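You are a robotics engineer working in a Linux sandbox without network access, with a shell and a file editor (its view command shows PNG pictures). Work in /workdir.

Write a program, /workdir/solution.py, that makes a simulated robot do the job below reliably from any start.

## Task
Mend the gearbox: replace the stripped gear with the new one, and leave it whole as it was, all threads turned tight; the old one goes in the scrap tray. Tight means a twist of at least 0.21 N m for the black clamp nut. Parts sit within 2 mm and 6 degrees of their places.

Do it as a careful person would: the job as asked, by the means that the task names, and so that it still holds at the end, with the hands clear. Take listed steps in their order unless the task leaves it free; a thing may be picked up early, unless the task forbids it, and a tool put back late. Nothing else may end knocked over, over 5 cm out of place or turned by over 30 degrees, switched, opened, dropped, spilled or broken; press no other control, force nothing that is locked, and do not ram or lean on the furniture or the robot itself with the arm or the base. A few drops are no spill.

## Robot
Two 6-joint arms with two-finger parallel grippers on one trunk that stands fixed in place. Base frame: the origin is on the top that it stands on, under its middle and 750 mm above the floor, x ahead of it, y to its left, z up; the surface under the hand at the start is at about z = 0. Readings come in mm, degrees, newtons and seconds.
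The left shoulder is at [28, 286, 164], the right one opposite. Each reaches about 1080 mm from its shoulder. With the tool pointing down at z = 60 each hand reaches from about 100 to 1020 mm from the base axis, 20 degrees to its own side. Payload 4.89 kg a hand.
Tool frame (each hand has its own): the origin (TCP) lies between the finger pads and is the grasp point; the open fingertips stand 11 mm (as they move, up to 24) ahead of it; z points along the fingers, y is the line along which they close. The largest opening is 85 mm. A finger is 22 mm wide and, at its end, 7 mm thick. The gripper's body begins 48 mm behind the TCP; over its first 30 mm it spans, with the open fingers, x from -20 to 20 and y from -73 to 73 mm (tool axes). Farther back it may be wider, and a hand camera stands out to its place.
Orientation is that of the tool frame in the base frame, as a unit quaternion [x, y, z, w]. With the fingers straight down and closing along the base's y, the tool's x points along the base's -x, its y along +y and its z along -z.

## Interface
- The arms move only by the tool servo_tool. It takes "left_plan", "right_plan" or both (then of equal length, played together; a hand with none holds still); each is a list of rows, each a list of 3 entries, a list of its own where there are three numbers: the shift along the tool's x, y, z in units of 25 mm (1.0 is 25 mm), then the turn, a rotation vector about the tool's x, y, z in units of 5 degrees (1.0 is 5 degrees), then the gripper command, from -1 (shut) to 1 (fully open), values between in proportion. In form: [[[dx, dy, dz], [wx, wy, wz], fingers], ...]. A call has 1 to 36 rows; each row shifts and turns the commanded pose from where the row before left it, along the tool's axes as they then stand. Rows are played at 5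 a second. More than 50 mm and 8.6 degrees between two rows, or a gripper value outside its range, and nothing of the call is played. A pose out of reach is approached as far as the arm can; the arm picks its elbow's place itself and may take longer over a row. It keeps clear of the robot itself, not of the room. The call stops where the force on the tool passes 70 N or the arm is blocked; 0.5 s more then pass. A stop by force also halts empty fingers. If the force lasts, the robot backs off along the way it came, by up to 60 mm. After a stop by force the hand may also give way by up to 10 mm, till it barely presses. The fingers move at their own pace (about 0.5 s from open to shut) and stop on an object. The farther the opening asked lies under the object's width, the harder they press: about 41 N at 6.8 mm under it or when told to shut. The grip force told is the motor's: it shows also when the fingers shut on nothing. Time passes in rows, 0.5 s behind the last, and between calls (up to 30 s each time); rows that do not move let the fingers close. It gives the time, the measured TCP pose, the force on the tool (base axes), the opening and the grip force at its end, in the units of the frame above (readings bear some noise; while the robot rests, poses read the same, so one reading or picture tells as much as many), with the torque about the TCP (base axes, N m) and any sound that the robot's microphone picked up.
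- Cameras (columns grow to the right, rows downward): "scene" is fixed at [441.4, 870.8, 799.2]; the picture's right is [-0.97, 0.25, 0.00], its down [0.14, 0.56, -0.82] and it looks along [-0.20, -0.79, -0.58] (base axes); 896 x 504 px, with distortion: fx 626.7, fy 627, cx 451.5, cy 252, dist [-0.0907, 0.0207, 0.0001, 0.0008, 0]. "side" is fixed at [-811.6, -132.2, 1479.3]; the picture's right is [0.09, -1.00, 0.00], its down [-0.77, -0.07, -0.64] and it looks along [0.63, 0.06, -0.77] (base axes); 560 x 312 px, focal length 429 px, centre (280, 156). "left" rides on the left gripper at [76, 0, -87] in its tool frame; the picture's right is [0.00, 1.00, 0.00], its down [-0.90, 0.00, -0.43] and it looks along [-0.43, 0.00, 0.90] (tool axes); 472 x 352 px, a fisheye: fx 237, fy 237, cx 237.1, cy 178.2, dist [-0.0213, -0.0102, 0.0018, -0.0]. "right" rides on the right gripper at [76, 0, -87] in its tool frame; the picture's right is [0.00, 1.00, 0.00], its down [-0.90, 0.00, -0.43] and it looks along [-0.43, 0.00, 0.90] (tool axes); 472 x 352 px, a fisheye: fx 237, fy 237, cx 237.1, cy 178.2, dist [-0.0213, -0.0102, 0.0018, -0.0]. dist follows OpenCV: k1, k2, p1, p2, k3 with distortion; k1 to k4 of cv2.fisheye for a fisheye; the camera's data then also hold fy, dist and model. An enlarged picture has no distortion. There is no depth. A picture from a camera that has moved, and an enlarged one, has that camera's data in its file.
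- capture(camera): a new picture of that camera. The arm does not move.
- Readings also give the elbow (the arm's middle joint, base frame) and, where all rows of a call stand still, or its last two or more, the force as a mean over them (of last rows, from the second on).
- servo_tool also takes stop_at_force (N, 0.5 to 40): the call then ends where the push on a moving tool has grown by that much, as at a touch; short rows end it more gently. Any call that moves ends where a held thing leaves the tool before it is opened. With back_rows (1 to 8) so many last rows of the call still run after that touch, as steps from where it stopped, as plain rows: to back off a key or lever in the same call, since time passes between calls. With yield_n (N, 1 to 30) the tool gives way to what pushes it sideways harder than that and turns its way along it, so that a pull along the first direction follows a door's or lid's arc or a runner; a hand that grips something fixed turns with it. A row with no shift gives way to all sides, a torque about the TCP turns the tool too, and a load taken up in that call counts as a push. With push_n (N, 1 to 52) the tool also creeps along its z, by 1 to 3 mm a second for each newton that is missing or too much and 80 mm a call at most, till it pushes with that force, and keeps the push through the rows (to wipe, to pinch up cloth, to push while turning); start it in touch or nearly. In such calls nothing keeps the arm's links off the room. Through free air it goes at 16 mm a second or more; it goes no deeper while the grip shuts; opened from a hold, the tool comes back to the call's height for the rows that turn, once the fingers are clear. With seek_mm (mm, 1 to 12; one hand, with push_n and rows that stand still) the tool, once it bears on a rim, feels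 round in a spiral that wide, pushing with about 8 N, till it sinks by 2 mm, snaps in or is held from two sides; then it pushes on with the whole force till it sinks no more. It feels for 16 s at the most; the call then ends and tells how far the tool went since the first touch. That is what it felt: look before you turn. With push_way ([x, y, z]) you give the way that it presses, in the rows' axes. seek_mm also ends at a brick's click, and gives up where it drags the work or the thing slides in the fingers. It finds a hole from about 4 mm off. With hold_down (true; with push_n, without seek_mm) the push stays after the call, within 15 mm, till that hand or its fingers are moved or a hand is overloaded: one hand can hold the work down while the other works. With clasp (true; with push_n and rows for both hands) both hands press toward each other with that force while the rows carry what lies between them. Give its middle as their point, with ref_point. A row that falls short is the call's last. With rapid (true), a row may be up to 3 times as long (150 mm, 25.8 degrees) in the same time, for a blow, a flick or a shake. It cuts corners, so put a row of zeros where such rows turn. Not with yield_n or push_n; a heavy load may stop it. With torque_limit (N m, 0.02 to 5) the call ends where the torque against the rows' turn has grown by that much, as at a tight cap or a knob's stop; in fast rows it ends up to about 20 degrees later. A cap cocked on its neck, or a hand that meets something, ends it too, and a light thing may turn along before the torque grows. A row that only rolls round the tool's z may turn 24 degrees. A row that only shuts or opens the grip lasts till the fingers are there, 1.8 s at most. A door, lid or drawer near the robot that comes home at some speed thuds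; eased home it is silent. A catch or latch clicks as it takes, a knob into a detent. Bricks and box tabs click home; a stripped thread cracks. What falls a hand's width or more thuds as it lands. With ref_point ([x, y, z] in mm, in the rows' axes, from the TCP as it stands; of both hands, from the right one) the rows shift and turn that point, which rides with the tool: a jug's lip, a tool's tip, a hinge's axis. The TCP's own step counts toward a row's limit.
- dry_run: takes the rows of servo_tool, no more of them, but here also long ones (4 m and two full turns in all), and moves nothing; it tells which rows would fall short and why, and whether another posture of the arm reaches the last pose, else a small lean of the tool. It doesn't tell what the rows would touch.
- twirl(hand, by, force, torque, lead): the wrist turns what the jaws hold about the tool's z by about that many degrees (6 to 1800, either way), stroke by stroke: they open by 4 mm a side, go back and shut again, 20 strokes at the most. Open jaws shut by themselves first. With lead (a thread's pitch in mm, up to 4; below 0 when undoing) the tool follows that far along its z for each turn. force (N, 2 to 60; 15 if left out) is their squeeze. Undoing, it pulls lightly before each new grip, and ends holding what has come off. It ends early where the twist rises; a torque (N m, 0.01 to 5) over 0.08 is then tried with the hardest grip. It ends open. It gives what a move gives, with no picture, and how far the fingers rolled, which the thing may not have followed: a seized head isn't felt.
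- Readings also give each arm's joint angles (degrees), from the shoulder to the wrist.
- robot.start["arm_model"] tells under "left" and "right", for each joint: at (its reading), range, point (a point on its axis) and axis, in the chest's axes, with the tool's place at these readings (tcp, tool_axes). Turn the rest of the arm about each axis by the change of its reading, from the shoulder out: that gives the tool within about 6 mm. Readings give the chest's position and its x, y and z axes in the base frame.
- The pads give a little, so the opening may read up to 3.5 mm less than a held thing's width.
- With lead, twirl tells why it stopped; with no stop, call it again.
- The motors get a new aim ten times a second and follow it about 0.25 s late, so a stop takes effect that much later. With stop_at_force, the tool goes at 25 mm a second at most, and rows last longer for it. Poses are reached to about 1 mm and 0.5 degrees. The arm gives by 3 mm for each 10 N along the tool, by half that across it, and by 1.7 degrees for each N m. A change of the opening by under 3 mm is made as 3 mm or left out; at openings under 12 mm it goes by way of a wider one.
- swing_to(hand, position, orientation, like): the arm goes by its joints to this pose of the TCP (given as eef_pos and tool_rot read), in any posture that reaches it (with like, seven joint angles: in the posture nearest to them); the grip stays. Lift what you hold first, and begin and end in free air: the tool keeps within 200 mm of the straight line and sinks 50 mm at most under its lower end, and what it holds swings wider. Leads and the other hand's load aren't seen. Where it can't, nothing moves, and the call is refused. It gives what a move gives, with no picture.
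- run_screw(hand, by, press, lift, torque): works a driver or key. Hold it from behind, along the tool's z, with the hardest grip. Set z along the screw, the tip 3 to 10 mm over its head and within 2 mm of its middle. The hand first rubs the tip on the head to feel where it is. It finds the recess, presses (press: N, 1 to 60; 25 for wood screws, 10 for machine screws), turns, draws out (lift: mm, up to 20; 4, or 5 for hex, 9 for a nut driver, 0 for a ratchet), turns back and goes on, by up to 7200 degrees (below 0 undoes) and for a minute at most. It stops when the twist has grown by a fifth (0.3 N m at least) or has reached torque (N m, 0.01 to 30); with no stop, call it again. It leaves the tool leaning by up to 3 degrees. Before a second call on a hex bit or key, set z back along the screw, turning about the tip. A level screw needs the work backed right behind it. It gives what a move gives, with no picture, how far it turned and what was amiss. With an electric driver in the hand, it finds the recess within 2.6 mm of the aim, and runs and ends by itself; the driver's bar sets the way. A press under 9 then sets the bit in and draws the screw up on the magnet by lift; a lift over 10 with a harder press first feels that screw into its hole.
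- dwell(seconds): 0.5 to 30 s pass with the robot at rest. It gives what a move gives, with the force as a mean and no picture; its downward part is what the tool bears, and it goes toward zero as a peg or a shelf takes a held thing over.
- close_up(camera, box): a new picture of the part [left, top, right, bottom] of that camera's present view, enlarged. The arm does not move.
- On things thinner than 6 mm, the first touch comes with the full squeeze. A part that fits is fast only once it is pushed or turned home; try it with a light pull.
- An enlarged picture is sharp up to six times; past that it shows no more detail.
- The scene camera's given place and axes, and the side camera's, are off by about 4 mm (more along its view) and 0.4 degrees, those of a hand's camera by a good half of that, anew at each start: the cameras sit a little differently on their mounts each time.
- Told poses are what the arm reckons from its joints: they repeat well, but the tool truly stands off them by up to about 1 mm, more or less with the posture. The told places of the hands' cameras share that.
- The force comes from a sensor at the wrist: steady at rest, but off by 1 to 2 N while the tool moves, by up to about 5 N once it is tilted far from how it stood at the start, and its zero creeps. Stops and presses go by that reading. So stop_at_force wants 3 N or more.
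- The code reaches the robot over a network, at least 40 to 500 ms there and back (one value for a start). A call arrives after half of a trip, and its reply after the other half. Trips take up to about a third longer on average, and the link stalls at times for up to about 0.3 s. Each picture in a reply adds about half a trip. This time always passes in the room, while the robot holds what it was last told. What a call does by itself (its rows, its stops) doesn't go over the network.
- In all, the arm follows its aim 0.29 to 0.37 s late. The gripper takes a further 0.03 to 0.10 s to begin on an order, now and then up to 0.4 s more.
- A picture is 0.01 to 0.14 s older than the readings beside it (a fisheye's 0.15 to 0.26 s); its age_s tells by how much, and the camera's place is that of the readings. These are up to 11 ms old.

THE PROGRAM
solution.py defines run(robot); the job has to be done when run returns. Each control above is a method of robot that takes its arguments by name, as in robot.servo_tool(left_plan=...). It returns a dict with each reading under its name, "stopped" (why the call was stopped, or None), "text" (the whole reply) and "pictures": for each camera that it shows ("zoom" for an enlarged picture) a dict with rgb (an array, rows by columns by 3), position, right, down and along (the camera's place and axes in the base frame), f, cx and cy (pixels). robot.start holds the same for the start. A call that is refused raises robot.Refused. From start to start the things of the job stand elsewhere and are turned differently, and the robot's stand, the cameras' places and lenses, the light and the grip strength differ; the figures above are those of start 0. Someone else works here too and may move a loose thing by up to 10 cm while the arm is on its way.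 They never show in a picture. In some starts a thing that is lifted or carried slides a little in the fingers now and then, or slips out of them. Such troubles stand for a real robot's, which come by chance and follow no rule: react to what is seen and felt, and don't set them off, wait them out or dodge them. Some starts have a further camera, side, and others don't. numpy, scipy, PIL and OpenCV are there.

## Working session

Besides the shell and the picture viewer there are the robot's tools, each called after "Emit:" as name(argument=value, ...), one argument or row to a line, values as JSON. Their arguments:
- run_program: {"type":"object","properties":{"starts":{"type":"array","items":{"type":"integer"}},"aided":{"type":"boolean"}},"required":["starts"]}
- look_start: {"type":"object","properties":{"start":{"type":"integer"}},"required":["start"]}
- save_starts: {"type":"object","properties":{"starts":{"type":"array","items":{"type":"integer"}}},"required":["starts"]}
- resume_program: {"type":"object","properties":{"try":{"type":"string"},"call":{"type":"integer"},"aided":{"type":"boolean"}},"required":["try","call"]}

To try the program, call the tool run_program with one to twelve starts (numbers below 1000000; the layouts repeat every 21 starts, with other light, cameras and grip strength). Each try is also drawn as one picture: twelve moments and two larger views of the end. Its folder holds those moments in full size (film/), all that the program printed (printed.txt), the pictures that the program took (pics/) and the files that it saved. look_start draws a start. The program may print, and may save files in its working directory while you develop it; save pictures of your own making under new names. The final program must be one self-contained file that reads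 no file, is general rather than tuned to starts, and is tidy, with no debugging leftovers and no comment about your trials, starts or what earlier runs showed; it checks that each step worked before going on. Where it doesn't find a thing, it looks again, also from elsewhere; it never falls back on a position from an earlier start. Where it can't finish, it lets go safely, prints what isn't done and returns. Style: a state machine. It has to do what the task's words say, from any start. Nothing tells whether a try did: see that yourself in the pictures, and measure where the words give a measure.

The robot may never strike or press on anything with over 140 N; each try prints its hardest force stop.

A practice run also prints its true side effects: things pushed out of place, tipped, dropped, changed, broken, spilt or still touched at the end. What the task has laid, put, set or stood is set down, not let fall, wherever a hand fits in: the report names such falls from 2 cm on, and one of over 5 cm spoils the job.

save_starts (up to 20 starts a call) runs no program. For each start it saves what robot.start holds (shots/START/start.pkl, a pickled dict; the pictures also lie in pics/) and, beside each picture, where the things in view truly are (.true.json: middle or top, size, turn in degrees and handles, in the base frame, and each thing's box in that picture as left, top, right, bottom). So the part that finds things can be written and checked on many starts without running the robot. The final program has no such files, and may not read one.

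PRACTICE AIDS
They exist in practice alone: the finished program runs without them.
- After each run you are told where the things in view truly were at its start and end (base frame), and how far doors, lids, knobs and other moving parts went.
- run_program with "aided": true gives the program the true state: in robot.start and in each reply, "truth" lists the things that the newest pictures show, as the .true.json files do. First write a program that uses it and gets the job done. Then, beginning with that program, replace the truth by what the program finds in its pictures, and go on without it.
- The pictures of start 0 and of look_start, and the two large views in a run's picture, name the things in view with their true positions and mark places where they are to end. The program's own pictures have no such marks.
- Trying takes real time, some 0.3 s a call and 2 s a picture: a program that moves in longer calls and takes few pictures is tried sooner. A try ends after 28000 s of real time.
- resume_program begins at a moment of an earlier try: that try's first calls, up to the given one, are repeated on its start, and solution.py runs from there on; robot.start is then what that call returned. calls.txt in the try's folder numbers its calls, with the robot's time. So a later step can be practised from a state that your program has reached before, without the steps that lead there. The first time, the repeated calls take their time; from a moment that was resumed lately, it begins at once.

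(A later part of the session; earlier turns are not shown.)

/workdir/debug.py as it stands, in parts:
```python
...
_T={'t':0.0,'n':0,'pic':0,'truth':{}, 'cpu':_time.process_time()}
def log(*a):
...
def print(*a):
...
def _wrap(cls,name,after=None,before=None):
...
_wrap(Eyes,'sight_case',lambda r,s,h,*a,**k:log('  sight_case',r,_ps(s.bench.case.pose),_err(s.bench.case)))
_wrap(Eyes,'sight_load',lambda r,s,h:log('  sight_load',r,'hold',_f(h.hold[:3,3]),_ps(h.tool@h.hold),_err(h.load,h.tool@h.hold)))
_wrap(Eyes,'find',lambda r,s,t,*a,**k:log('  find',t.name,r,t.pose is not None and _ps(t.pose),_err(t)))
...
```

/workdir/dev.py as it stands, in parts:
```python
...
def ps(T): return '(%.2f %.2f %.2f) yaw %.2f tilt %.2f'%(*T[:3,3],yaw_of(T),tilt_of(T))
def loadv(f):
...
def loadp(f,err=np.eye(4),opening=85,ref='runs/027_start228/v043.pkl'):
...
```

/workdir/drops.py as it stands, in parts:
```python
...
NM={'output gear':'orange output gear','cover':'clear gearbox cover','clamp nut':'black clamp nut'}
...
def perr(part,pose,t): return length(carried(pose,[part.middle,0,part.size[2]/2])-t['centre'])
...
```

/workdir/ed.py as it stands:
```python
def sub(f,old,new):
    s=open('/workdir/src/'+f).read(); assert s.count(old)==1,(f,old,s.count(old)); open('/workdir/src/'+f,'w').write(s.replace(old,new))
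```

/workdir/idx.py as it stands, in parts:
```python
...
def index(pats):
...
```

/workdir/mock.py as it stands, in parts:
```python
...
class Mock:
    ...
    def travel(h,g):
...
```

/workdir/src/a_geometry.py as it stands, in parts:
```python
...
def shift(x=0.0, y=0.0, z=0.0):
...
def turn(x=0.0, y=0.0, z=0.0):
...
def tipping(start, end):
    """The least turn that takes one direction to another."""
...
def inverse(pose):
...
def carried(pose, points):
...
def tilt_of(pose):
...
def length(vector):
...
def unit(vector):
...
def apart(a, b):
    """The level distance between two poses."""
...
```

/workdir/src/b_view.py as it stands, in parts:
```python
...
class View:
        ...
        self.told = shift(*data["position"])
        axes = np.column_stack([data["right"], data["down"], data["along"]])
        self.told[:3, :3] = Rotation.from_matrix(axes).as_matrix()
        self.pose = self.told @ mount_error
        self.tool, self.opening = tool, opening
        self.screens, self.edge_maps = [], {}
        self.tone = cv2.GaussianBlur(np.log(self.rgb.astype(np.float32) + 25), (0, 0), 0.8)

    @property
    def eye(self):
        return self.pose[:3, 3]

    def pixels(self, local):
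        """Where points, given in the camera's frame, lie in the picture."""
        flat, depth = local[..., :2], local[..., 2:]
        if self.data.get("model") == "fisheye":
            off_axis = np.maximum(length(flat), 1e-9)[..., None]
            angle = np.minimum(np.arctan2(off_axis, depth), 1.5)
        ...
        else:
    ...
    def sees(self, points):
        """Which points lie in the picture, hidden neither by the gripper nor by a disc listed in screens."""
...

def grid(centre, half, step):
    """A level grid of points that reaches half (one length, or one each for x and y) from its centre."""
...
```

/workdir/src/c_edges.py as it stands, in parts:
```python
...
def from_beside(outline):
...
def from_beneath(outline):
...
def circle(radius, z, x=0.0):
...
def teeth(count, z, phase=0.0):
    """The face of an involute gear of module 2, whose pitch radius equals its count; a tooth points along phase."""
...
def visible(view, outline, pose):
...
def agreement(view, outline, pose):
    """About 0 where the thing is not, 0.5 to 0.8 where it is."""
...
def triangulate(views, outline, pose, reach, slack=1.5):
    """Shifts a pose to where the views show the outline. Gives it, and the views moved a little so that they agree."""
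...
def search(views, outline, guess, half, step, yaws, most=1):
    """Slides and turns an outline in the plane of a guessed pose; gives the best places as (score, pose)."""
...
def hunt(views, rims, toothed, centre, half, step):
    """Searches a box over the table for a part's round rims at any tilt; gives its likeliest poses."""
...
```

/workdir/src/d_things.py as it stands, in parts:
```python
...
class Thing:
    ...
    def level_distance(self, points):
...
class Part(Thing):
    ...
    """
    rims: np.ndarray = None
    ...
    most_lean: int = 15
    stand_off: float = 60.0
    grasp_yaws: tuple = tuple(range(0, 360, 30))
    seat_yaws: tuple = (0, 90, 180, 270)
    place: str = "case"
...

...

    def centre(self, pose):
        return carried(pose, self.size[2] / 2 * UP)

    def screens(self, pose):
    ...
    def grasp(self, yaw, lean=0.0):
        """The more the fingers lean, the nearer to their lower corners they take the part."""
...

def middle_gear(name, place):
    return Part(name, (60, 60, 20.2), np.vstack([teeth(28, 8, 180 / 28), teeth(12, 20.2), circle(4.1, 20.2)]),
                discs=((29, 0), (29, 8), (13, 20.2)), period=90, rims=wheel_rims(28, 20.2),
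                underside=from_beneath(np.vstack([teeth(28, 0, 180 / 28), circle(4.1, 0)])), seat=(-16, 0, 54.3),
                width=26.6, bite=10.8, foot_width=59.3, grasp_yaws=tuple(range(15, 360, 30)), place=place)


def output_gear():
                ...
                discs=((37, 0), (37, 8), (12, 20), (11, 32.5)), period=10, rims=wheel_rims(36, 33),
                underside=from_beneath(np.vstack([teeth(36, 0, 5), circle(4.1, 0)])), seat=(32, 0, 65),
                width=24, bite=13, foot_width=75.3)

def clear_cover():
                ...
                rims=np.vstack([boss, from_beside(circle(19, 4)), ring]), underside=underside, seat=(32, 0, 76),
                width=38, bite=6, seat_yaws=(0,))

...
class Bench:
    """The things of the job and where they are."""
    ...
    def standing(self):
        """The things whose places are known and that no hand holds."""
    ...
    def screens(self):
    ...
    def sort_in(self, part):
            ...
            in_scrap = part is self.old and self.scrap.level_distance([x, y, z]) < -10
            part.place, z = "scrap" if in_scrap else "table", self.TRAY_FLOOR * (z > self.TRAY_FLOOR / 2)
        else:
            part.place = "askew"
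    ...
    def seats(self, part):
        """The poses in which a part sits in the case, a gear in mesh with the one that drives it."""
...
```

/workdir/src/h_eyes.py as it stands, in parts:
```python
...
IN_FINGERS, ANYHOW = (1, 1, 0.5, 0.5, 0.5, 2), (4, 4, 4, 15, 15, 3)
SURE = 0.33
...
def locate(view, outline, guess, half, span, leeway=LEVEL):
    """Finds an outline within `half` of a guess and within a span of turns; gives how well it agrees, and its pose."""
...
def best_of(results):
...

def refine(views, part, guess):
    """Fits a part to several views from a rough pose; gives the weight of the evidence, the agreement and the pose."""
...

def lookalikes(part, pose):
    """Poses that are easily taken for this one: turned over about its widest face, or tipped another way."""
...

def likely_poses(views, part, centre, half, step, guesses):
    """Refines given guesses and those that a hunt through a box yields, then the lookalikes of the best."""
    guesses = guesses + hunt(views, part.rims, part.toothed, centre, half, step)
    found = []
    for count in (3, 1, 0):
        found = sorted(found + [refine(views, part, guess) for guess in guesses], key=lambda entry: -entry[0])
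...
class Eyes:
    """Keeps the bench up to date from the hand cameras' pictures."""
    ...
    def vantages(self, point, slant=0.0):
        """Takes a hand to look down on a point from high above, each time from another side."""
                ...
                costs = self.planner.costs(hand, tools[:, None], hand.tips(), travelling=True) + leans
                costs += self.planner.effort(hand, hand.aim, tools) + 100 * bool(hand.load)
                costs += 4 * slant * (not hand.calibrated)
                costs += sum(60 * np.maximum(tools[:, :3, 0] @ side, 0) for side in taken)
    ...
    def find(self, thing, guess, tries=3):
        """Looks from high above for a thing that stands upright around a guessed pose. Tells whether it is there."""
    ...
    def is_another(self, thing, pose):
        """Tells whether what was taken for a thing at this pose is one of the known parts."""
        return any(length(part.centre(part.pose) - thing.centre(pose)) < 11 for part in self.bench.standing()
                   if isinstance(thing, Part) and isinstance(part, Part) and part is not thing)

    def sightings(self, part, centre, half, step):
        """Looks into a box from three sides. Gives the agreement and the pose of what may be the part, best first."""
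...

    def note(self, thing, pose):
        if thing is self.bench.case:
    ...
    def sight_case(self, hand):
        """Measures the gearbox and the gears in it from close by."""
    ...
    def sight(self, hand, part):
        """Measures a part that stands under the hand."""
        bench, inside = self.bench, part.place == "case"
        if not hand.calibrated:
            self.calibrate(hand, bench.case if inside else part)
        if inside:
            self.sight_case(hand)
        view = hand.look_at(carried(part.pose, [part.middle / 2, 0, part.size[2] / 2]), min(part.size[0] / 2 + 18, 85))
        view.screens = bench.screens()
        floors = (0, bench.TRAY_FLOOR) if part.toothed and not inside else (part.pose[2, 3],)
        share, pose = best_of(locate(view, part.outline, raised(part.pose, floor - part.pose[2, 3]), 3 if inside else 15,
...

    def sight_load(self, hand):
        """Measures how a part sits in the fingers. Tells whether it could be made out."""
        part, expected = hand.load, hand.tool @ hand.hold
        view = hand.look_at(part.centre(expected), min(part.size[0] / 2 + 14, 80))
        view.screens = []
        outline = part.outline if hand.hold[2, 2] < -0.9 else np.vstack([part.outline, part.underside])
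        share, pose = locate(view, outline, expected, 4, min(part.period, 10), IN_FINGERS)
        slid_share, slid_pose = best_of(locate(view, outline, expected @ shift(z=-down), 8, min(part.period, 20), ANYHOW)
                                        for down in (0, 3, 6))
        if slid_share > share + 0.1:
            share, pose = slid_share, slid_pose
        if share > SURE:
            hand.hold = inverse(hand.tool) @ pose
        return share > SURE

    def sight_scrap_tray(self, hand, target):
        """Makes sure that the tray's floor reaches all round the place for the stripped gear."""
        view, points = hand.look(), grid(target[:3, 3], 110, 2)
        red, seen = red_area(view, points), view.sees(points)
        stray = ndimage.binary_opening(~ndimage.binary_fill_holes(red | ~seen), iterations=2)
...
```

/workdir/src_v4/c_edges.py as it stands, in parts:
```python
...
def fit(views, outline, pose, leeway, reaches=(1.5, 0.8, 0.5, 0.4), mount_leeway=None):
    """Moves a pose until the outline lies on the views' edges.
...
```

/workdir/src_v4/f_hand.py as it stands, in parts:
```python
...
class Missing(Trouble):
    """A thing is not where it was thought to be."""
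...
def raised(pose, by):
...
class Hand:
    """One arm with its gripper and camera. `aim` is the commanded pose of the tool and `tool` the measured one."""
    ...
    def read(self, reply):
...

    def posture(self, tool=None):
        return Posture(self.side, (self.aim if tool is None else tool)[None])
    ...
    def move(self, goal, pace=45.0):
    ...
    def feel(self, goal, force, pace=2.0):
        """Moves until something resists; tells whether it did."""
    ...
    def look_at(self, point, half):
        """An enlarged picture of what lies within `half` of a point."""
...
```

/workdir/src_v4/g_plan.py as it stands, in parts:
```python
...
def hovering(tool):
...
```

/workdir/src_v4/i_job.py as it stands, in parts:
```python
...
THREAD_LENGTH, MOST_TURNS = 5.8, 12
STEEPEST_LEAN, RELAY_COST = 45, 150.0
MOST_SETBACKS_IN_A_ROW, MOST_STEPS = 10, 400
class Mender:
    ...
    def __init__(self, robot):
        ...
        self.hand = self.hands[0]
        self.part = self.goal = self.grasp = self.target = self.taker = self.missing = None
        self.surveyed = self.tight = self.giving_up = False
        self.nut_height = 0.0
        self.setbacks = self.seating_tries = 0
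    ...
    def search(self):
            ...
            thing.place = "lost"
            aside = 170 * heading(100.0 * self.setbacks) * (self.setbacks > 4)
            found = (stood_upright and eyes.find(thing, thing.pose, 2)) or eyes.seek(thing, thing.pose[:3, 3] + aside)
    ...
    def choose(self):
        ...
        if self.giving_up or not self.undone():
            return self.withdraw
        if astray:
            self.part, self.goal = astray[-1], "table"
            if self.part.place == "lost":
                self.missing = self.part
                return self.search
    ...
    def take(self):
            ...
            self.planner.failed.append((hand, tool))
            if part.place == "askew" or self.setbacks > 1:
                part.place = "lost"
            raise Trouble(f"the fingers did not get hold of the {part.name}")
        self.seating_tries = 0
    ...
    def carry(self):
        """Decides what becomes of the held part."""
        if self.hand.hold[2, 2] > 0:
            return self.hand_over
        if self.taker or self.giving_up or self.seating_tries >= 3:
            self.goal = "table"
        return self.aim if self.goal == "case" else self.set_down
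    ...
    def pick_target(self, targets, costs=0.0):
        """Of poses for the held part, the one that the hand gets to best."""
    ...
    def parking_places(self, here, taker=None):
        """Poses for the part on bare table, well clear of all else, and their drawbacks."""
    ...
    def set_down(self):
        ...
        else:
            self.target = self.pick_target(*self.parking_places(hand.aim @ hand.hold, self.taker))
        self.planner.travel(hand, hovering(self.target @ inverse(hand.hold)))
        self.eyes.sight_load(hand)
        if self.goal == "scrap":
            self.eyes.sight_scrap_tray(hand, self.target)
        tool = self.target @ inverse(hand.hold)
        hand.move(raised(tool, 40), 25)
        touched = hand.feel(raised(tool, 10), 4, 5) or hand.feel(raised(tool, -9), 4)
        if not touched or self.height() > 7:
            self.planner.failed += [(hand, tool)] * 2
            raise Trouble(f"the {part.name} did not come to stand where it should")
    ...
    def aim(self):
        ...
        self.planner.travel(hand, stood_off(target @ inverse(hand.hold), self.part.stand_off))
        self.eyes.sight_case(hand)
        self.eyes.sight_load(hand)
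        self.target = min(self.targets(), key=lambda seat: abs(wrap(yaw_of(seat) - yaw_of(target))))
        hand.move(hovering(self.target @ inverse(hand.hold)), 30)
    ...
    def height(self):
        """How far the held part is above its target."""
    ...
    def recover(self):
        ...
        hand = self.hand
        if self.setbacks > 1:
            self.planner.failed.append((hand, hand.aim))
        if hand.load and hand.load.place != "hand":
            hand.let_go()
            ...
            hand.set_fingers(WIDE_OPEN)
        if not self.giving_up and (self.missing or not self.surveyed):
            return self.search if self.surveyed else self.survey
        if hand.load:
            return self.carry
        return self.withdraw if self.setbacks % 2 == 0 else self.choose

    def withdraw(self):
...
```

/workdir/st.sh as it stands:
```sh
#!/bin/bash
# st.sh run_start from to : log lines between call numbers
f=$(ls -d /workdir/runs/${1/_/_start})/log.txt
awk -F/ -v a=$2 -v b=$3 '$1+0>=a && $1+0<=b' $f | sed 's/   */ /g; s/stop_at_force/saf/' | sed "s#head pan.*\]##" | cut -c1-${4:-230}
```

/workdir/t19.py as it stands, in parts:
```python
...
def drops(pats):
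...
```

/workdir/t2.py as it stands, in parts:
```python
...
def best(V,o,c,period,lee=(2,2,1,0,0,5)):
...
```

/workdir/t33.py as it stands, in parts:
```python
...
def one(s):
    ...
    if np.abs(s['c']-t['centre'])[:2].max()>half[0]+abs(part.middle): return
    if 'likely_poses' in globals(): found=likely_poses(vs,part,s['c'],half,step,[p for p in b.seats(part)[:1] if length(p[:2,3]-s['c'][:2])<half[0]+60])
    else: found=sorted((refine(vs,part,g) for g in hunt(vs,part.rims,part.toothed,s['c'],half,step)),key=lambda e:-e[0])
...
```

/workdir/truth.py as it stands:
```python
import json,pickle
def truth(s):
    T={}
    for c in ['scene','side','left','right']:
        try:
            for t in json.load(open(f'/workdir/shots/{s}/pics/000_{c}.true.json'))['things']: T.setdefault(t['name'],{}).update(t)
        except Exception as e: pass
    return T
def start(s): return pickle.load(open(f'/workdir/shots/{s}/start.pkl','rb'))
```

```bash
cd /workdir && python3 - <<'EOF'
import os,sys; os.chdir('/workdir'); sys.path.insert(0,'.')
from ed import sub
sub('d_things.py','''def middle_gear(''','''def wheel_underside(count):
    lower, upper = (teeth(count, z, 180 / count) for z in (0, 8))
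    return np.vstack([from_beneath(np.vstack([lower, circle(4.1, 0)])), from_beside(np.vstack([lower, upper]))])


def middle_gear(''')
sub('d_things.py','underside=from_beneath(np.vstack([teeth(28, 0, 180 / 28), circle(4.1, 0)]))','underside=wheel_underside(28)')
sub('d_things.py','underside=from_beneath(np.vstack([teeth(36, 0, 5), circle(4.1, 0)]))','underside=wheel_underside(36)')
s=open('src/h_eyes.py').read()
a=s.index('def refine('); b=s.index('def lookalikes')
s=s[:a]+'''def polish(views, part, pose):
    """Fits a part to several views; gives the weight of the evidence, the agreement and the pose."""
    outline = part.all_round
    for reach, reaches in ((4, (1.5, 1.5, 1) if part.toothed else (4, 3, 2)), (2, (1, 1, 0.7, 0.5))):
        pose, agreeing = triangulate(screened(views, part.screens(pose)), outline, pose, reach)
        pose = fit(screened(agreeing, part.screens(pose)), outline, pose, ANYHOW, reaches)
    views = screened(agreeing, part.screens(pose))
    shares = np.array([agreement(view, outline, pose) for view in views])
    return shares @ np.sqrt([len(visible(view, outline, pose)) for view in views]), shares.mean(), pose


def refine(views, part, guess):
    """Like polish, from a rough pose whose turn about the part's axis is not known."""
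    pose = guess if part.toothed else fit(views, part.rims, guess, ANYHOW, (3, 2, 2))
    if part.period:
        squareness = [view.sees(pose[:3, 3]) * abs(unit(view.eye - pose[:3, 3]) @ pose[:3, 2]) for view in views]
        view = views[np.argmax(squareness)]
        pose = locate(view, part.all_round, pose, 4, part.period, ANYHOW)[1]
    return polish(views, part, pose)


'''+s[b:]
s=s.replace('''    guesses = guesses + hunt(views, part.rims, part.toothed, centre, half, step)
    found = []
''','''    found = [polish(views, part, guess) for guess in guesses]
    guesses = hunt(views, part.rims, part.toothed, centre, half, step)
''')
open('src/h_eyes.py','w').write(s)
sub('d_things.py','''    def centre(self''','''    @property
    def all_round(self):
        return np.vstack([self.outline, self.underside])

    def centre(self''')
sub('b_view.py','''def grid(''','''def screened(views, screens):
    views = [copy.copy(view) for view in views]
    for view in views:
        view.screens = screens
    return views


def grid(''')
EOF
timeout 570 python3 t33.py 108 122 119:3 119:4 119:5 113 106:4 107:5 | cut -d'|' -f1,2
```

```text
ok  025_106:43   strip t0   W good(13) 8.9/0.13 e0.7 t1 | bad 2.8/0.05 e14.2 t176 
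ok  025_106:46   strip t0   c good(16) 41.2/0.61 e1.1 t0 | bad 31.3/0.52 e13.1 t180 
ok  025_107:53   outpu t0   W good(13) 13.2/0.19 e0.6 t0 | bad 4.6/0.06 e86.8 t34 
ok  025_107:56   outpu t0   c good(17) 49.6/0.71 e0.7 t0 | bad 43.9/0.66 e24.6 t180 
near 025_108:22   cover t0   W good(0) - | bad 14.8/0.30 e13.8 t39 
BAD 025_108:25   cover t0   c good(0) - | bad 16.6/0.34 e21.5 t25 
ok  025_113:30   strip t0   W good(14) 13.4/0.20 e1.1 t0 | bad 9.5/0.16 e11.9 t180 
ok  025_113:33   strip t0   c good(18) 41.7/0.63 e1.0 t0 | bad 33.6/0.57 e12.2 t180 
ok  025_113:50   new g t0   W good(13) 24.7/0.38 e3.7 t0 | bad 19.7/0.34 e8.6 t180 
ok  025_113:53   new g t0   c good(15) 50.1/0.76 e2.7 t0 | bad 40.6/0.68 e9.6 t180 
ok  025_119:39   strip t43  W good(6) 7.6/0.11 e2.5 t42 | bad 5.1/0.09 e178.8 t166 
ok  025_119:42   strip t43  c good(4) 24.6/0.37 e2.1 t43 | bad 22.3/0.36 e10.8 t137 
ok  025_119:48   strip t43  W good(4) 7.9/0.12 e2.3 t42 | bad 5.0/0.08 e34.6 t5 
ok  025_119:51   strip t43  c good(6) 30.5/0.46 e1.8 t43 | bad 23.3/0.38 e11.1 t137 
ok  025_119:57   strip t43  W good(4) 7.9/0.12 e2.5 t42 | bad 4.9/0.08 e173.3 t135 
BAD 025_122:22   cover t0   W good(0) - | bad 11.4/0.25 e101.8 t108 
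BAD 025_122:25   cover t0   c good(0) - | bad 10.8/0.22 e77.3 t22 
BAD 025_122:28   cover t0   c good(0) - | bad 13.4/0.28 e40.9 t46 
```

```bash
cd /workdir && python3 - <<'EOF'
import os,sys; os.chdir('/workdir'); sys.path.insert(0,'.')
from ed import sub
sub('h_eyes.py','''        return any(length(part.centre(part.pose) - thing.centre(pose)) < 11 for part in self.bench.standing()
                   if isinstance(thing, Part) and isinstance(part, Part) and part is not thing)
''','''        if thing not in self.bench.parts or thing is self.bench.cover:
            return False
        others = [part for part in self.bench.parts if part is not thing and part in self.bench.standing()]
        return any(length(part.centre(part.pose) - thing.centre(pose)) < 11 for part in others)
''')
EOF
timeout 570 python3 t33.py 108 122 105 109:2 119:22 121:22 121:57 109:58
```

```text
ok  025_105:25   cover t19  W good(9) 28.4/0.59 e2.0 t17 | bad 24.9/0.55 e1.4 t160 | far 16.7/0.37 e34.5 t172  31s
ok  025_105:28   cover t19  c good(10) 30.8/0.64 e0.9 t19 | bad 22.9/0.51 e3.2 t161 | far 15.2/0.32 e25.2 t5  23s
ok  025_105:56   cover t35  W good(3) 27.9/0.58 e0.7 t35 | bad 20.1/0.41 e141.3 t3 | far 20.1/0.41 e141.3 t3  28s
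ok  025_105:59   cover t35  c good(9) 32.5/0.68 e1.0 t35 | bad 21.2/0.47 e11.5 t145 | far 12.4/0.26 e39.4 t27  21s
ok  025_108:22   cover t0   W good(17) 32.4/0.67 e0.5 t1 | bad 28.2/0.62 e3.3 t174 | far 14.2/0.29 e177.6 t35  32s
ok  025_108:25   cover t0   c good(11) 27.9/0.59 e0.7 t0 | bad 24.2/0.55 e2.6 t179 | far 12.4/0.26 e33.6 t47  24s
ok  025_109:25   cover t30  W good(3) 29.4/0.61 e1.4 t30 | bad 21.3/0.44 e162.6 t4 | far 21.3/0.44 e162.6 t4  33s
ok  025_109:28   cover t30  c good(15) 31.2/0.65 e1.2 t30 | bad 19.5/0.43 e34.7 t151 | far 19.5/0.43 e34.7 t151  26s
ok  025_109:58   cover t0   W good(17) 35.2/0.73 e1.1 t1 | bad 31.0/0.68 e5.2 t175 | far 18.5/0.38 e37.1 t18  27s
ok  025_119:22   cover t5   W good(15) 36.0/0.74 e2.7 t5 | bad 30.3/0.67 e3.1 t172 | far 18.7/0.39 e143.3 t3  30s
ok  025_121:22   cover t0   W good(13) 36.9/0.76 e2.0 t0 | bad 30.6/0.67 e1.9 t175 | far 21.4/0.46 e186.7 t2  40s
ok  025_121:57   cover t0   W good(13) 35.1/0.72 e2.2 t1 | bad 28.7/0.63 e2.5 t175 | far 20.9/0.46 e169.0 t170  32s
ok  025_122:22   cover t0   W good(18) 30.5/0.63 e0.4 t0 | bad 26.8/0.59 e2.5 t173 | far 12.1/0.27 e171.2 t162  28s
ok  025_122:25   cover t0   c good(9) 29.7/0.62 e0.4 t0 | bad 21.9/0.49 e3.3 t175 | far 10.8/0.22 e77.3 t22  25s
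ok  025_122:28   cover t0   c good(18) 32.0/0.67 e0.3 t0 | bad 23.9/0.53 e4.0 t174 | far 13.7/0.29 e51.0 t52  21s
```

```bash
cd /workdir
./st.sh 025_107 116 150 150 | grep -v " loc " | head -50; cat runs/025_start107/printed.txt; echo; ./st.sh 025_106 249 275 170 | grep -v " loc " | head -40
```

```text
116/260 l 13 (233.0 12.7 387.0) q16 F (-0.3 -0.7 0.0) T-0.07 op 85.2 0.0
117/260 sightings clamp nut v21 | 0.50 (177.2 43.5 106.1) y-0.0 t178.9 err (-0.0 0.6 0.1) y-0 truetilt 180
117/260 sort_in clamp nut askew (177.2 43.5 106.1) y-0.0 t178.9 err (-0.0 0.6 0.1) y-0 truetilt 180
117/260 STATE approach clamp nut table left cpu64
117/260 plan left lean 0 w 15 (177.5 43.4 120.9) y150.0 t178.9 taker None
119/275 l 7 (178.0 43.4 152.5) q23 F (0.7 -0.2 0.5) T-0.03 op 85.2 0.0
119/275 STATE take clamp nut table left cpu66
119/275 plan left lean 0 w 15 (177.5 43.4 120.9) y150.0 t178.9 taker None
120/276 l 2 (177.9 43.3 140.0) q23 F (0.1 0.2 0.4) T-0.02 op 27.2 0.0
120/276 settle (0.40 -0.14 0.08) (0.21 -0.16 -0.37)
121/278 l 5 {'saf': 6} (177.9 43.4 121.1) q23 F (0.6 0.0 0.3) T-0.01 op 27.2 0.1
122/280 l 1 (177.9 43.4 121.2) q23 F (0.8 0.2 0.5) T-0.01 op 14.8 33.6
122/280 STATE lift clamp nut table left cpu67
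123/282 l 8 {'saf': 5} (177.8 43.8 152.2) q23 F (0.3 0.1 -0.4) T-0.03 op 14.8 33.9
123/282 STATE hand_over clamp nut table left cpu67
124/282 sight_load True hold (0.9 0.3 15.4) (176.9 44.6 136.8) y-0.0 t179.1 err (-0.3 0.6 -0.2) y0 truetilt 180
126/293 l 28 (353.0 -64.8 379.2) q-119 F (-1.2 0.3 -1.6) T0.07 op 14.8 33.5
127/293 sight_load False hold (0.9 0.3 15.4) (361.3 -77.8 380.0) y-150.0 t89.6 err (-0.2 -1.1 0.1) y-0 truetilt 90
129/297 r 12 (415.6 -172.8 379.5) q-29 F (3.2 0.1 -0.8) T0.44 op 42.5 0.1
130/302 r 16 {'saf': 5} (380.9 -111.3 378.3) q-29 F (3.2 0.8 -1.6) T0.47 op 42.5 0.0
131/303 r 1 (381.4 -111.3 378.6) q-29 F (5.2 1.6 0.1) T0.34 op 30.0 33.4
132/304 l 1 (352.5 -64.5 379.6) q-119 F (-1.5 1.0 -1.3) T0.06 op 26.8 0.0
133/307 l 6 (317.3 -4.6 379.4) q-119 F (-0.8 0.4 -1.0) T0.02 op 26.8 0.0
133/307 STATE set_down clamp nut table right cpu69
135/315 l 28 (389.7 161.0 648.8) q-1 F (-0.1 0.1 -0.1) T-0.02 op 26.8 0.0
137/321 r 20 (291.1 360.4 148.4) q4 F (0.6 0.4 -0.5) T0.05 op 30.0 33.7
138/321 sight_load True hold (1.5 -1.9 38.5) (291.8 358.1 109.9) y-60.0 t0.4 err (1.9 -0.9 0.9) y0 truetilt 1
139/323 r 4 (289.0 361.2 75.1) q4 F (-0.2 0.4 0.2) T0.05 op 30.0 34.1
140/326 r 8 {'saf': 4} (289.1 361.3 45.6) q4 F (0.3 0.6 0.0) T0.05 op 30.0 34.1
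141/328 r 11 {'saf': 4} (289.3 361.4 39.7) q4 F (0.7 0.7 0.2) T0.04 op 30.0 34.1 stopped in row 6 (right hand): touch
141/328 STATE release clamp nut table right cpu71
142/329 r 1 (289.3 361.3 39.6) q4 F (0.4 0.7 0.0) T0.05 op 42.0 0.0
143/331 r 5 (289.3 361.0 151.9) q4 F (0.2 0.5 -0.1) T0.03 op 42.0 0.1
144/333 r 1 (289.3 361.1 151.7) q4 F (0.3 0.4 -0.1) T0.03 op 85.2 0.1
144/333 STATE search clamp nut table right cpu71
146/337 r 13 (345.6 327.6 306.5) q85 F (1.5 0.6 -0.4) T0.06 op 85.2 0.1
148/337 find clamp nut True (288.1 357.9 0.0) y-59.8 t0.0 err (0.1 -2.1 0.0) y0 truetilt 0
148/337 sort_in clamp nut table (288.1 357.9 0.0) y-59.8 t0.0 err (0.1 -2.1 0.0) y0 truetilt 0
148/337 STATE approach cover table right cpu71
148/337 plan left lean 0 w 38 (217.4 -8.7 104.5) y-162.6 t180.0 taker None
150/350 r 30 (481.2 -393.6 653.2) q0 F (-0.2 0.8 -0.7) T0.04 op 85.2 0.0
set_down: the clamp nut slipped out of the fingers
lift: the output gear slipped out of the fingers
take: the cover is not where it was expected
The gearbox is mended.

249/536 l 28 {'saf': 5} (389.9 400.0 151.3) q160 F (1.2 -1.3 -1.0) T-0.03 op 59.1 32.3 stops so far: 1, the hardest at 70 N
249/536 STATE hand_over stripped gear table left cpu137
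250/536 sight_load True hold (0.6 -0.4 12.2) (390.5 400.4 139.1) y-14.2 t179.9 err (0.5 0.5 -13.0) y13 truetilt 0
252/546 l 23 (365.6 89.2 378.2) q15 F (5.7 -2.1 -1.7) T-0.84 op 59.1 32.9 stops so far: 1, the hardest at 70 N
253/546 sight_load True hold (-0.9 -0.3 11.2) (360.0 79.5 377.2) y171.2 t90.1 err (-6.0 -10.3 -0.8) y21 truetilt 90
255/552 r 21 (308.1 -10.7 375.0) q105 F (0.0 -0.1 -1.9) T0.07 op 38.9 0.1 stops so far: 1, the hardest at 70 N
256/555 r 15 {'saf': 5} (343.2 50.0 375.0) q105 F (-0.4 -0.5 -1.4) T0.03 op 38.9 0.0 stops so far: 1, the hardest at 70 N
257/557 r 1 (343.4 50.9 375.0) q105 F (0.5 -0.4 -1.4) T0.13 op 0.0 26.4 stops so far: 1, the hardest at 70 N
258/558 r 1 (343.4 50.9 374.9) q105 F (0.2 -0.8 -1.5) T0.13 op 38.9 0.1 stops so far: 1, the hardest at 70 N
259/560 r 6 (308.7 -9.9 375.2) q105 F (-0.2 0.3 -1.5) T0.01 op 38.9 0.0 stops so far: 1, the hardest at 70 N
259/560 PRINT hand_over: the right hand did not get hold of the stripped gear
259/560 STATE recover stripped gear table left cpu141
259/560 STATE hand_over stripped gear table left cpu141
260/560 sight_load True hold (-0.9 -0.2 11.1) (360.0 79.6 377.2) y166.9 t90.1 err (-6.0 -10.2 -0.8) y17 truetilt 90
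262/568 r 21 (482.7 -392.4 648.6) q0 F (-0.4 0.3 0.1) T-0.01 op 38.9 0.0 stops so far: 1, the hardest at 70 N
264/572 l 12 (365.4 87.9 379.0) q105 F (5.5 -3.1 -1.5) T-0.89 op 59.1 33.5 stops so far: 1, the hardest at 70 N
265/572 sight_load True hold (0.5 -0.5 11.0) (360.2 78.2 378.4) y-29.8 t90.3 err (-5.8 -10.6 -0.7) y0 truetilt 90
267/581 r 35 (308.8 -11.7 376.2) q-165 F (-0.1 -0.4 -1.8) T0.09 op 38.9 0.1 stops so far: 1, the hardest at 70 N
268/584 r 15 {'saf': 5} (344.1 48.9 376.2) q-165 F (-0.3 -0.4 -1.3) T0.03 op 38.9 0.1 stops so far: 1, the hardest at 70 N
269/586 r 1 (344.0 48.8 376.2) q-165 F (-0.2 -0.1 -1.2) T0.03 op 0.0 26.6 stops so far: 1, the hardest at 70 N
270/587 r 1 (344.0 48.8 376.1) q-165 F (-0.3 -0.2 -1.1) T0.02 op 38.9 0.1 stops so far: 1, the hardest at 70 N
271/589 r 6 (308.7 -11.5 376.5) q-165 F (0.3 0.3 -1.5) T0.07 op 38.9 0.2 stops so far: 1, the hardest at 70 N
271/589 PRINT hand_over: the right hand did not get hold of the stripped gear
271/589 STATE recover stripped gear table left cpu144
271/589 STATE hand_over stripped gear table left cpu144
272/589 sight_load True hold (0.5 -0.5 11.0) (360.2 78.2 378.3) y-29.7 t90.3 err (-5.8 -10.5 -0.7) y0 truetilt 90
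274/600 r 35 (482.4 -392.2 649.3) q0 F (-0.5 0.2 0.7) T-0.01 op 38.9 0.0 stops so far: 1, the hardest at 70 N
```

```bash
cd /workdir && python3 - <<'EOF'
import re,glob,collections
import numpy as np
C=collections.defaultdict(list)
for f in sorted(glob.glob('/workdir/runs/02[2-7]*/log.txt')):
    part=None; L=open(f).read().split('\n')
    for i,l in enumerate(L):
        m=re.search(r'STATE \w+ (.*?) (case|table|scrap|None) ',l)
        if m: part=m.group(1)
        if 'sight_load' in l and 'start106' not in f:
            s=[float(re.search(r'share (\S+)',x).group(1)) for x in L[i-4:i] if 'share' in x]
            if len(s)==4: C[part].append((s[0],max(s[1:])-s[0]))
for p,z in C.items():
    z=np.array(z); print(p,len(z),np.percentile(z[:,0],[0,5,25,50,100]).round(2),np.sort(z[:,1])[-6:].round(2))
EOF
```

```text
clamp nut 72 [0.28 0.42 0.52 0.55 0.63] [0.06 0.06 0.07 0.08 0.12 0.29]
cover 68 [0.45 0.53 0.59 0.66 0.79] [0.01 0.02 0.03 0.04 0.1  0.1 ]
output gear 68 [0.23 0.54 0.59 0.62 0.7 ] [0.01 0.01 0.01 0.01 0.01 0.34]
stripped gear 38 [0.21 0.45 0.55 0.59 0.72] [0.   0.   0.01 0.02 0.1  0.37]
new gear 38 [0.51 0.61 0.65 0.68 0.78] [0.   0.   0.   0.   0.01 0.02]
```

```bash
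cd /workdir && python3 - <<'EOF'
import os,sys; os.chdir('/workdir'); sys.path.insert(0,'.')
from ed import sub
s=open('src/h_eyes.py').read()
a=s.index('    def sight_load('); b=s.index('    def sight_scrap_tray')
s=s[:a]+'''    def sight_load(self, hand):
        """Measures how a part sits in the fingers, in which it may have slid or tipped. Gives the angle of tipping."""
        part, expected = hand.load, hand.tool @ hand.hold
        view = hand.look_at(part.centre(expected), min(part.size[0] / 2 + 14, 80))
        view.screens = []
        outline = part.outline if hand.hold[2, 2] < -0.9 else part.all_round
        share, pose = locate(view, outline, expected, 4, min(part.period, 10), IN_FINGERS)
        found = [(SURE, expected), (share + 0.1 * (share > SURE), pose)]
        for angle in (0, 9, -9, 18, -18):
            tipped = hand.tool @ shift(z=18) @ turn(y=angle) @ shift(z=-18) @ hand.hold
            found += [locate(view, outline, tipped @ shift(z=-down), 8, min(part.period, 20), ANYHOW)
                      for down in np.arange(0, part.size[2] - part.bite, 3)]
            share, pose = best_of(found)
            if share > 1.4 * SURE:
                break
        hand.hold = inverse(hand.tool) @ pose
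        return tilt_of(inverse(expected) @ pose)

'''+s[b:]
a=s.index('    def sightings('); b=s.index('    def note(')
s=s[:a]+'''    def sightings(self, part, guess, centre, half, step):
        """Looks into a box from three sides. Gives the agreement and the pose of what may be the part, best first."""
        reach = min(1.2 * half[0] + part.size[0] / 2, 200)
        views = [hand.look_at(centre, reach) for hand in self.vantages(centre, slant=25)]
        distinct = []
        for _, share, pose in likely_poses(views, part, guess, centre, half, step) if views else []:
            possible = carried(pose, part.all_round[:, 0])[:, 2].min() > -5 and not self.is_another(part, pose)
            if possible and all(apart(pose, other) > 25 for _, other in distinct):
                distinct.append((share, pose))
        return distinct

    def seek(self, part, point):
        """Looks for a part that lies anyhow around a point, or has fallen onto its seat. Tells whether it is there."""
        seat = self.bench.seats(part)[0]
        for _, guess in self.sightings(part, seat, np.array([*point[:2], 52]), (150, 150, 54), 3.0)[:3]:
            for share, pose in self.sightings(part, guess, part.centre(guess), (24, 24, 24), 1.5)[:1]:
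                if share > part.least_likeness:
                    part.pose = pose
                    return True
        return False

'''+s[b:]
open('src/h_eyes.py','w').write(s)
sub('h_eyes.py','''def likely_poses(views, part, centre, half, step, guesses):
    """Refines given guesses and those that a hunt through a box yields, then the lookalikes of the best."""
    found = [polish(views, part, guess) for guess in guesses]
''','''def likely_poses(views, part, expected, centre, half, step):
    """Tries an expected pose and those that a hunt through a box yields, then the lookalikes of the best."""
    found = [polish(views, part, expected)]
''')
sub('h_eyes.py',' + 100 * bool(hand.load)\n                costs += 4 * slant * (not hand.calibrated)',' + 4 * slant * (not hand.calibrated)')
sub('d_things.py','''    stand_off: float = 60.0
''','''    stand_off: float = 60.0
    least_likeness: float = 0.36
''')
sub('d_things.py','width=38, bite=6, seat_yaws=(0,))','width=38, bite=6, least_likeness=0.52, seat_yaws=(0,))')
sub('d_things.py','''            part.place, z = "scrap" if in_scrap else "table", self.TRAY_FLOOR * (z > self.TRAY_FLOOR / 2)
''','''            sheets = [self.scrap, self.spares] + [self.cover] * (self.cover.place == "table")
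            z = self.TRAY_FLOOR * any(sheet.level_distance([x, y, z]) < 0 for sheet in sheets)
            part.place = "scrap" if in_scrap else "table"
''')
sub('i_job.py','''(self.setbacks > 4)''','''(self.setbacks > 3)''')
sub('i_job.py','''        self.missing = None
        return self.carry if self.hand.load else self.choose
''','''        self.missing = None
        return self.choose
''')
sub('i_job.py','''            return self.withdraw
        if astray:
''','''            return self.withdraw
        if self.missing:
            return self.search
        if astray:
''')
sub('i_job.py','''            if part.place == "askew" or self.setbacks > 1:
                part.place = "lost"
''','''            if self.setbacks > 1:
                part.place = "lost"
''')
sub('i_job.py','''        if self.hand.hold[2, 2] > 0:
            return self.hand_over
        if self.taker or self.giving_up or self.seating_tries >= 3:
''','''        if self.hand.holds_by_foot and not self.giving_up:
            return self.hand_over
        if self.taker or self.missing or self.giving_up or self.seating_tries >= 3:
''')
sub('f_hand.py','''    def posture(self''','''    @property
    def holds_by_foot(self):
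        return self.hold[2, 2] > 0

    def posture(self''')
sub('i_job.py','''            self.target = self.pick_target(*self.parking_places(hand.aim @ hand.hold, self.taker))
        self.planner.travel(hand, hovering(self.target @ inverse(hand.hold)))
        self.eyes.sight_load(hand)
''','''            places, costs = self.parking_places(hand.aim @ hand.hold, self.taker)
            if hand.holds_by_foot:
                places = places @ shift(z=part.size[2]) @ turn(x=180)
            self.target = self.pick_target(places, costs)
        self.planner.travel(hand, hovering(self.target @ inverse(hand.hold)))
        if self.eyes.sight_load(hand) > TIPPED:
            return self.carry
''')
sub('i_job.py','''        hand.move(raised(tool, 40), 25)
        touched = hand.feel(raised(tool, 10), 4, 5) or hand.feel(raised(tool, -9), 4)
        if not touched or self.height() > 7:
''','''        touched = hand.feel(raised(tool, 10), 5, 5) or hand.feel(raised(tool, -9), 4)
        if not touched or self.height() > min(7 + 4 * self.setbacks, 22):
''')
sub('i_job.py','''        if not hand.calibrated:
            self.missing, self.setbacks = part, 0
            return self.search
        self.eyes.sight(hand, part)
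        self.setbacks = 0
        return self.choose
''','''        if hand.calibrated:
            self.eyes.sight(hand, part)
        elif not self.eyes.find(part, part.pose):
            raise Missing(part)
        self.setbacks = 0
        return self.choose
''')
sub('i_job.py','''        self.eyes.sight_case(hand)
        self.eyes.sight_load(hand)
''','''        if self.eyes.sight_load(hand) > TIPPED:
            return self.carry
        self.eyes.sight_case(hand)
''')
sub('i_job.py','STEEPEST_LEAN, RELAY_COST = 45, 150.0','STEEPEST_LEAN, TIPPED, RELAY_COST = 45, 8, 150.0')
sub('i_job.py','''        if not self.giving_up and (self.missing or not self.surveyed):
            return self.search if self.surveyed else self.survey
        if hand.load:
            return self.carry
        return self.withdraw if self.setbacks % 2 == 0 else self.choose
''','''        if self.missing is self.bench.case:
            hand.calibrated = False
        if self.part and self.part.place == "askew":
            self.part.place = "lost"
        if hand.load:
            return self.carry
        if not self.surveyed and not self.giving_up:
            return self.survey
        return self.choose if self.missing or self.setbacks % 2 else self.withdraw
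''')
s=open('t33.py').read()
s=s.replace("likely_poses(vs,part,s['c'],half,step,[p for p in b.seats(part)[:1] if length(p[:2,3]-s['c'][:2])<half[0]+60])","likely_poses(vs,part,b.seats(part)[0],s['c'],half,step)")
open('t33.py','w').write(s)
EOF
cat > t34.py <<'EOF'
# replay sight_load on stored views
from drops import *
class H: pass
def go(v,part,hold):
    h=H(); h.load=part; h.hold=hold; h.tool=v.tool; h.look_at=lambda *a:v
    t=time.time(); a=Eyes(None,None,None).sight_load(h); return h.hold,a,time.time()-t
err=shift(-1.81,4.01,-1.66)@turn(-0.05,0.12,0.07); b=Bench()
h,a,t=go(loadp('runs/026_start228/pics/266_zoom',err,23),b.output,inverse(b.output.grasp(0).tool)); print(ps(h),a,t)
R=[]
for f in sorted(glob.glob('runs/02[457]*/log.txt')):
    L=open(f).read().split('\n')
    if 'start106' in f: continue
    for i,l in enumerate(L):
        if 'sight_load' in l:
            k=int(re.search(r'loc v(\d+)',L[i-1]).group(1)); v=loadv(f[:-7]+'v%03d.pkl'%k); part=[p for p in b.parts if p.name==v.d['load']][0]
            h,a,t=go(v,part,v.d['hold']); tr=v.truth[NM.get(part.name,part.name)]; e=perr(part,v.tool@h,tr); R.append((e,a,t))
            if e>2.3 or a>2.5 or t>3: print(f[5:-8],k,part.name,'err %.1f tip %.1f true %s %.1fs'%(e,a,tr['tilt'],t))
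print(len(R),np.mean(R,0))
EOF
timeout 570 python3 t34.py; sed -n 1,60p mock.py
```

```text
(-1.31 0.37 53.28) yaw -175.99 tilt 179.22 0.7778265550495218 0.6522083282470703
024_start101 20 cover err 0.9 tip 0.4 true 0 4.2s
024_start85 20 cover err 1.0 tip 0.3 true 1 3.7s
024_start88 23 cover err 0.5 tip 0.1 true 0 4.7s
024_start88 49 cover err 0.6 tip 0.4 true 0 4.6s
024_start90 23 cover err 0.6 tip 0.3 true 0 3.4s
024_start93 23 cover err 0.8 tip 0.7 true 0 3.4s
024_start93 49 cover err 0.7 tip 1.2 true 1 3.9s
024_start95 53 cover err 1.4 tip 0.0 true 0 4.2s
024_start96 20 cover err 1.5 tip 0.8 true 0 3.6s
024_start96 57 cover err 0.5 tip 0.0 true 0 3.6s
024_start97 20 cover err 0.7 tip 0.3 true 0 4.8s
024_start97 53 cover err 0.6 tip 0.5 true 0 4.6s
024_start98 20 cover err 1.3 tip 0.0 true 0 4.2s
024_start98 49 cover err 0.8 tip 0.5 true 0 3.9s
024_start99 20 cover err 1.1 tip 0.3 true 0 4.5s
024_start99 49 cover err 0.7 tip 0.2 true 0 4.0s
025_start105 29 cover err 0.3 tip 0.7 true 1 4.0s
025_start105 60 cover err 0.6 tip 0.4 true 0 4.5s
025_start105 65 cover err 0.6 tip 0.2 true 0 4.1s
025_start107 23 clamp nut err 1.7 tip 0.4 true 90 4.6s
025_start107 29 cover err 0.7 tip 0.6 true 0 3.9s
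025_start107 70 cover err 0.9 tip 1.4 true 3 4.4s
025_start109 29 cover err 0.2 tip 0.5 true 0 4.4s
025_start109 68 cover err 0.8 tip 0.5 true 0 4.5s
025_start113 20 cover err 1.1 tip 0.6 true 0 4.4s
025_start113 73 cover err 1.2 tip 0.4 true 0 3.5s
025_start119 26 cover err 1.2 tip 0.8 true 1 4.0s
025_start121 26 cover err 4.6 tip 1.2 true 1 4.3s
025_start121 64 cover err 0.4 tip 0.2 true 0 3.7s
025_start123 26 cover err 0.5 tip 0.3 true 0 4.1s
027_start228 16 clamp nut err 2.4 tip 2.8 true 4 0.2s
027_start228 20 cover err 1.2 tip 1.2 true 2 3.3s
027_start231 23 cover err 0.6 tip 0.6 true 0 4.4s
027_start231 49 cover err 0.7 tip 0.6 true 0 4.5s
027_start232 20 cover err 0.8 tip 0.2 true 0 4.9s
027_start232 31 stripped gear err 0.9 tip 6.8 true 7 0.5s
027_start232 49 cover err 0.9 tip 0.4 true 0 4.9s
027_start233 20 cover err 1.2 tip 0.2 true 0 4.3s
027_start233 49 cover err 0.6 tip 0.3 true 0 3.6s
188 [0.97 0.35 1.3 ]
"""kinematic mock: perception replaced by truth; checks planning in all layouts"""
import sys,os
from dev import *
from truth import truth,start
import json
def full_truth(s):
    T={}
    for k in (s%21,s%21+21):
        if k<40: T.update(truth(k))
    for f in glob.glob(f'/workdir/runs/008_start{s%21}/sv*.pkl'): T.update(load(f).truth)
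    for f in glob.glob(f'/workdir/overviews/{s%21}/*.pkl'): T.update(loadv(f).truth)
    T.setdefault('gearbox leaflet',dict(centre=[-170,600,133],yaw=70))
    return T
class Mock:
    class Refused(Exception): pass
    def __init__(s,n):
        s.start=start(n); s.T=full_truth(n); s.t=0; s.n=0; s.pose={}; s.op={}; s.minleaf=1e9; s.mins={}
        for h in ('left','right'):
            T=shift(*s.start[h+'_eef_pos']); T[:3,:3]=Rotation.from_quat(s.start[h+'_tool_rot']).as_matrix(); s.pose[h]=T; s.op[h]=85
        s.thread=2100; s.on=True
        L=s.T['gearbox leaflet']; s.leaf=upright([*L['centre'][:2],0],L['yaw'])
        if carried(inverse(s.leaf),s.T['gearbox case']['centre'])[1]>0: s.leaf=s.leaf@turn(z=180)
        s.leafpts=carried(s.leaf,[[x,-96+t*140,t*265] for x in np.linspace(-210,210,30) for t in np.linspace(0,1,22)])
    def dry_run(s,**k): s.t+=.3; return {'text':'ok'}
    def servo_tool(s,**k):
        h='left' if 'left_plan' in k else 'right'; rows=k[h+'_plan']; assert 1<=len(rows)<=36; stop=None; m=s.m
        hand=[x for x in m.hands if x.name==h][0]; tw=0
        for d,w,g in rows:
            assert length(np.array(d))*25<=50 and (length(np.array(w))*5<=8.6 or (abs(w[2])*5<=24 and abs(w[0])+abs(w[1])<1e-5)),(d,w); assert -1<=g<=1
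            new=s.pose[h]@shift(*np.array(d)*25)@turn(*np.array(w)*5)
            s.op[h]=max((g+1)*42.5,m.part.width if m.part and hand is m.hand else 0); s.t+=.2
            if hand.load is m.bench.nut and g==-1 and s.on:
                s.thread+=w[2]*5; tw=max(0,s.thread-2090)*.013
                if 'torque_limit' in k and tw>.12: stop='torque'
                if 'stop_at_force' in k and d[2]<0:
                    if s.thread>0: stop="row's line"; break
                    s.on=False
            if hand.load and 'stop_at_force' in k and new[2,3]<s.pose[h][2,3]:
                isn=hand.load is m.bench.nut and m.goal=='case'
                if (new@hand.hold)[2,3]<m.target[2,3]+6*isn-1:
                    if isn: s.on=True; s.thread=1
                    stop="row's line"; break
            s.pose[h]=new
            P=Posture(hand.side,new[None]); B=np.hstack([P.whole,riding(new[None],hand.tips())])
            o=m.planner.other(hand); B0=B.copy(); B[:,4:15,3]-=21
            for n,v in (('leaf',gap(B,np.c_[s.leafpts,np.zeros(len(s.leafpts))])[0]),('other',gap(B0,o.body())[0]),('own',gap(P.end,P.root)[0]),('mast',gap(B,MAST)[0]),('slack',P.slack[0])): s.mins[n]=min(s.mins.get(n,1e9),round(v))
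            if os.environ.get('LEAF'):
                gl=np.array([gap(B[:,i:i+1],np.c_[s.leafpts,np.zeros(len(s.leafpts))])[0] for i in range(B.shape[1])]) if gap(B,np.c_[s.leafpts,np.zeros(len(s.leafpts))])[0]<float(os.environ['LEAF']) else None
                if gl is not None:
                    import traceback; i=gl.argmin(); print('LEAF',h,round(gl[i]),BALLS[i],B[0,i].round(),'room',m.room.gaps(B)[0,i].round(),ps(new),[f.name for f in traceback.extract_stack()[3:-1]])
            if stop: break
        s.t+=.8; s.n+=1
        o={'stopped':stop,'text':'','time':s.t}
        for h in s.pose: o.update({h+'_eef_pos':s.pose[h][:3,3],h+'_tool_rot':Rotation.from_matrix(s.pose[h][:3,:3]).as_quat(),h+'_opening':s.op[h],h+'_wrist_force':[0,0,0],h+'_wrist_torque':[0,0,tw],h+'_finger_force':33})
        return o
def go(n,verbose=False):
    r=Mock(n); m=r.m=Mender(r); T=r.T; b=m.bench; E=m.eyes
    P=lambda k,z=0,c='centre':upright([*T[k][c][:2],z],T[k]['yaw'])
    def overlook(hand):
        if getattr(r,'done',0): return
```

```bash
cd /workdir && sed -n 60,100p mock.py; cat > x8.py <<'EOF'

def _take(m):
    if not hasattr(m,'rng'):
        m.rng=np.random.default_rng(int(m.robot.start['pictures']['left']['rgb'].sum())); m.nl=0
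        p=m.rng.permutation(9); m.drops={int(p[0]):m.rng.uniform(55,110),int(p[1]):m.rng.uniform(55,220)}; m.slides=set(p[2:5].tolist())-{0}; log('DROPS',m.drops,m.slides)
    _INJ['slide']=m.nl in m.slides and not (m.part is m.bench.nut and m.part.place=='case')
def _lift(m):
    _INJ['at']=m.drops.get(m.nl); _INJ['gone']=0; m.nl+=1
_wrap(Mender,'lift',before=_lift); _wrap(Mender,'take',before=_take)
_grip=Hand.grip
def _grip2(h,part,width):
    if not _INJ.pop('slide',0) or part.place=='askew': return _grip(h,part,width)
    rng=_T['m'].rng; old=h.tool; d=rng.uniform(3,part.size[2]-part.bite-3.5); a=rng.uniform(-1,1)*min(d*3,15)*(rng.random()<0.5)
    h.move(raised(h.aim,d)@shift(z=18)@turn(y=a)@shift(z=-18)); ok=_grip(h,part,width); log('INJECTED SLIDE %.1f %.1f'%(d,a))
    if ok: h.hold=inverse(old)@part.pose; h.hold[1,3]=0
    return ok
Hand.grip=_grip2
EOF
sed -i "s/log('  sight_load',r,/log('  sight_load','%.1f'%r,/" debug.py
```

```text
        if getattr(r,'done',0): return
        r.done=1; fs=glob.glob(f'/workdir/overviews/{n%21}/*.pkl')
        if fs:
            for f in fs: m.room.add(loadv(f))
        else:
            R=m.room; loc=carried(inverse(r.leaf),R.floor); occ=(abs(loc[...,0])<215)&(abs(loc[...,1])<100)
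            occ|=(R.floor[...,0]>(330 if n%21==12 else 620))
            R.seen_free[:]=R.seen_free|~occ[...,None]
            for s in (1,-1,0): R.seen_free[length(R.floor-[60*abs(s),420*s,0])<85,0]=False
    E.overlook=overlook
    globals()['red_tray']=sys.modules['dev'].red_tray=lambda *a:P('gears scrap',0,'top')
    E.guesses=lambda t:[P('gearbox case') if t is b.case else P('new gear')]
    def find(t,g,tries=3):
        for hand in E.vantages(g[:3,3]+t.size[2]/2*UP): E.note(t,g); return True
    E.find=find
    def cal(h,t): m.planner.roll_range(h,h.aim); h.calibrated=True; r.t+=12; return True
    E.calibrate=cal
    for k in dir(E):
        if k.startswith('sight') or k.startswith('confirm'): setattr(E,k,lambda *a,**k:True)
    E.sight=lambda h,p:h.calibrated or cal(h,p)
    for h in m.hands: h.look=lambda:None
    tv=m.planner.travel
    def travel(h,g):
        try: tv(h,g)
        except Trouble:
            if os.environ.get('WHY'): why(m.planner,h,g); sys.exit()
            raise
    m.planner.travel=travel
    out=[]; rel=m.release
    def release():
        out.append('%s:%s%s>%s'%(m.part.name[:3],m.hand.name[0],'%.0f'%(180-tilt_of(m.hand.aim)) if tilt_of(m.hand.aim)<175 else '',m.goal[0] if m.goal!='table' else '(%d,%d)'%tuple(m.target[:2,3]))); return rel()
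    m.release=release
    m.leave_off=lambda:None
    t=time.time(); m.run()
    print(n,'OK' if m.tight else 'FAIL','t%.0f n%d cpu%.0f'%(r.t,r.n,time.time()-t),m.room.back,*r.mins.values(),' '.join(out),flush=True)
if __name__=='__main__':
    for n in map(int,sys.argv[1:]): go(n)
```

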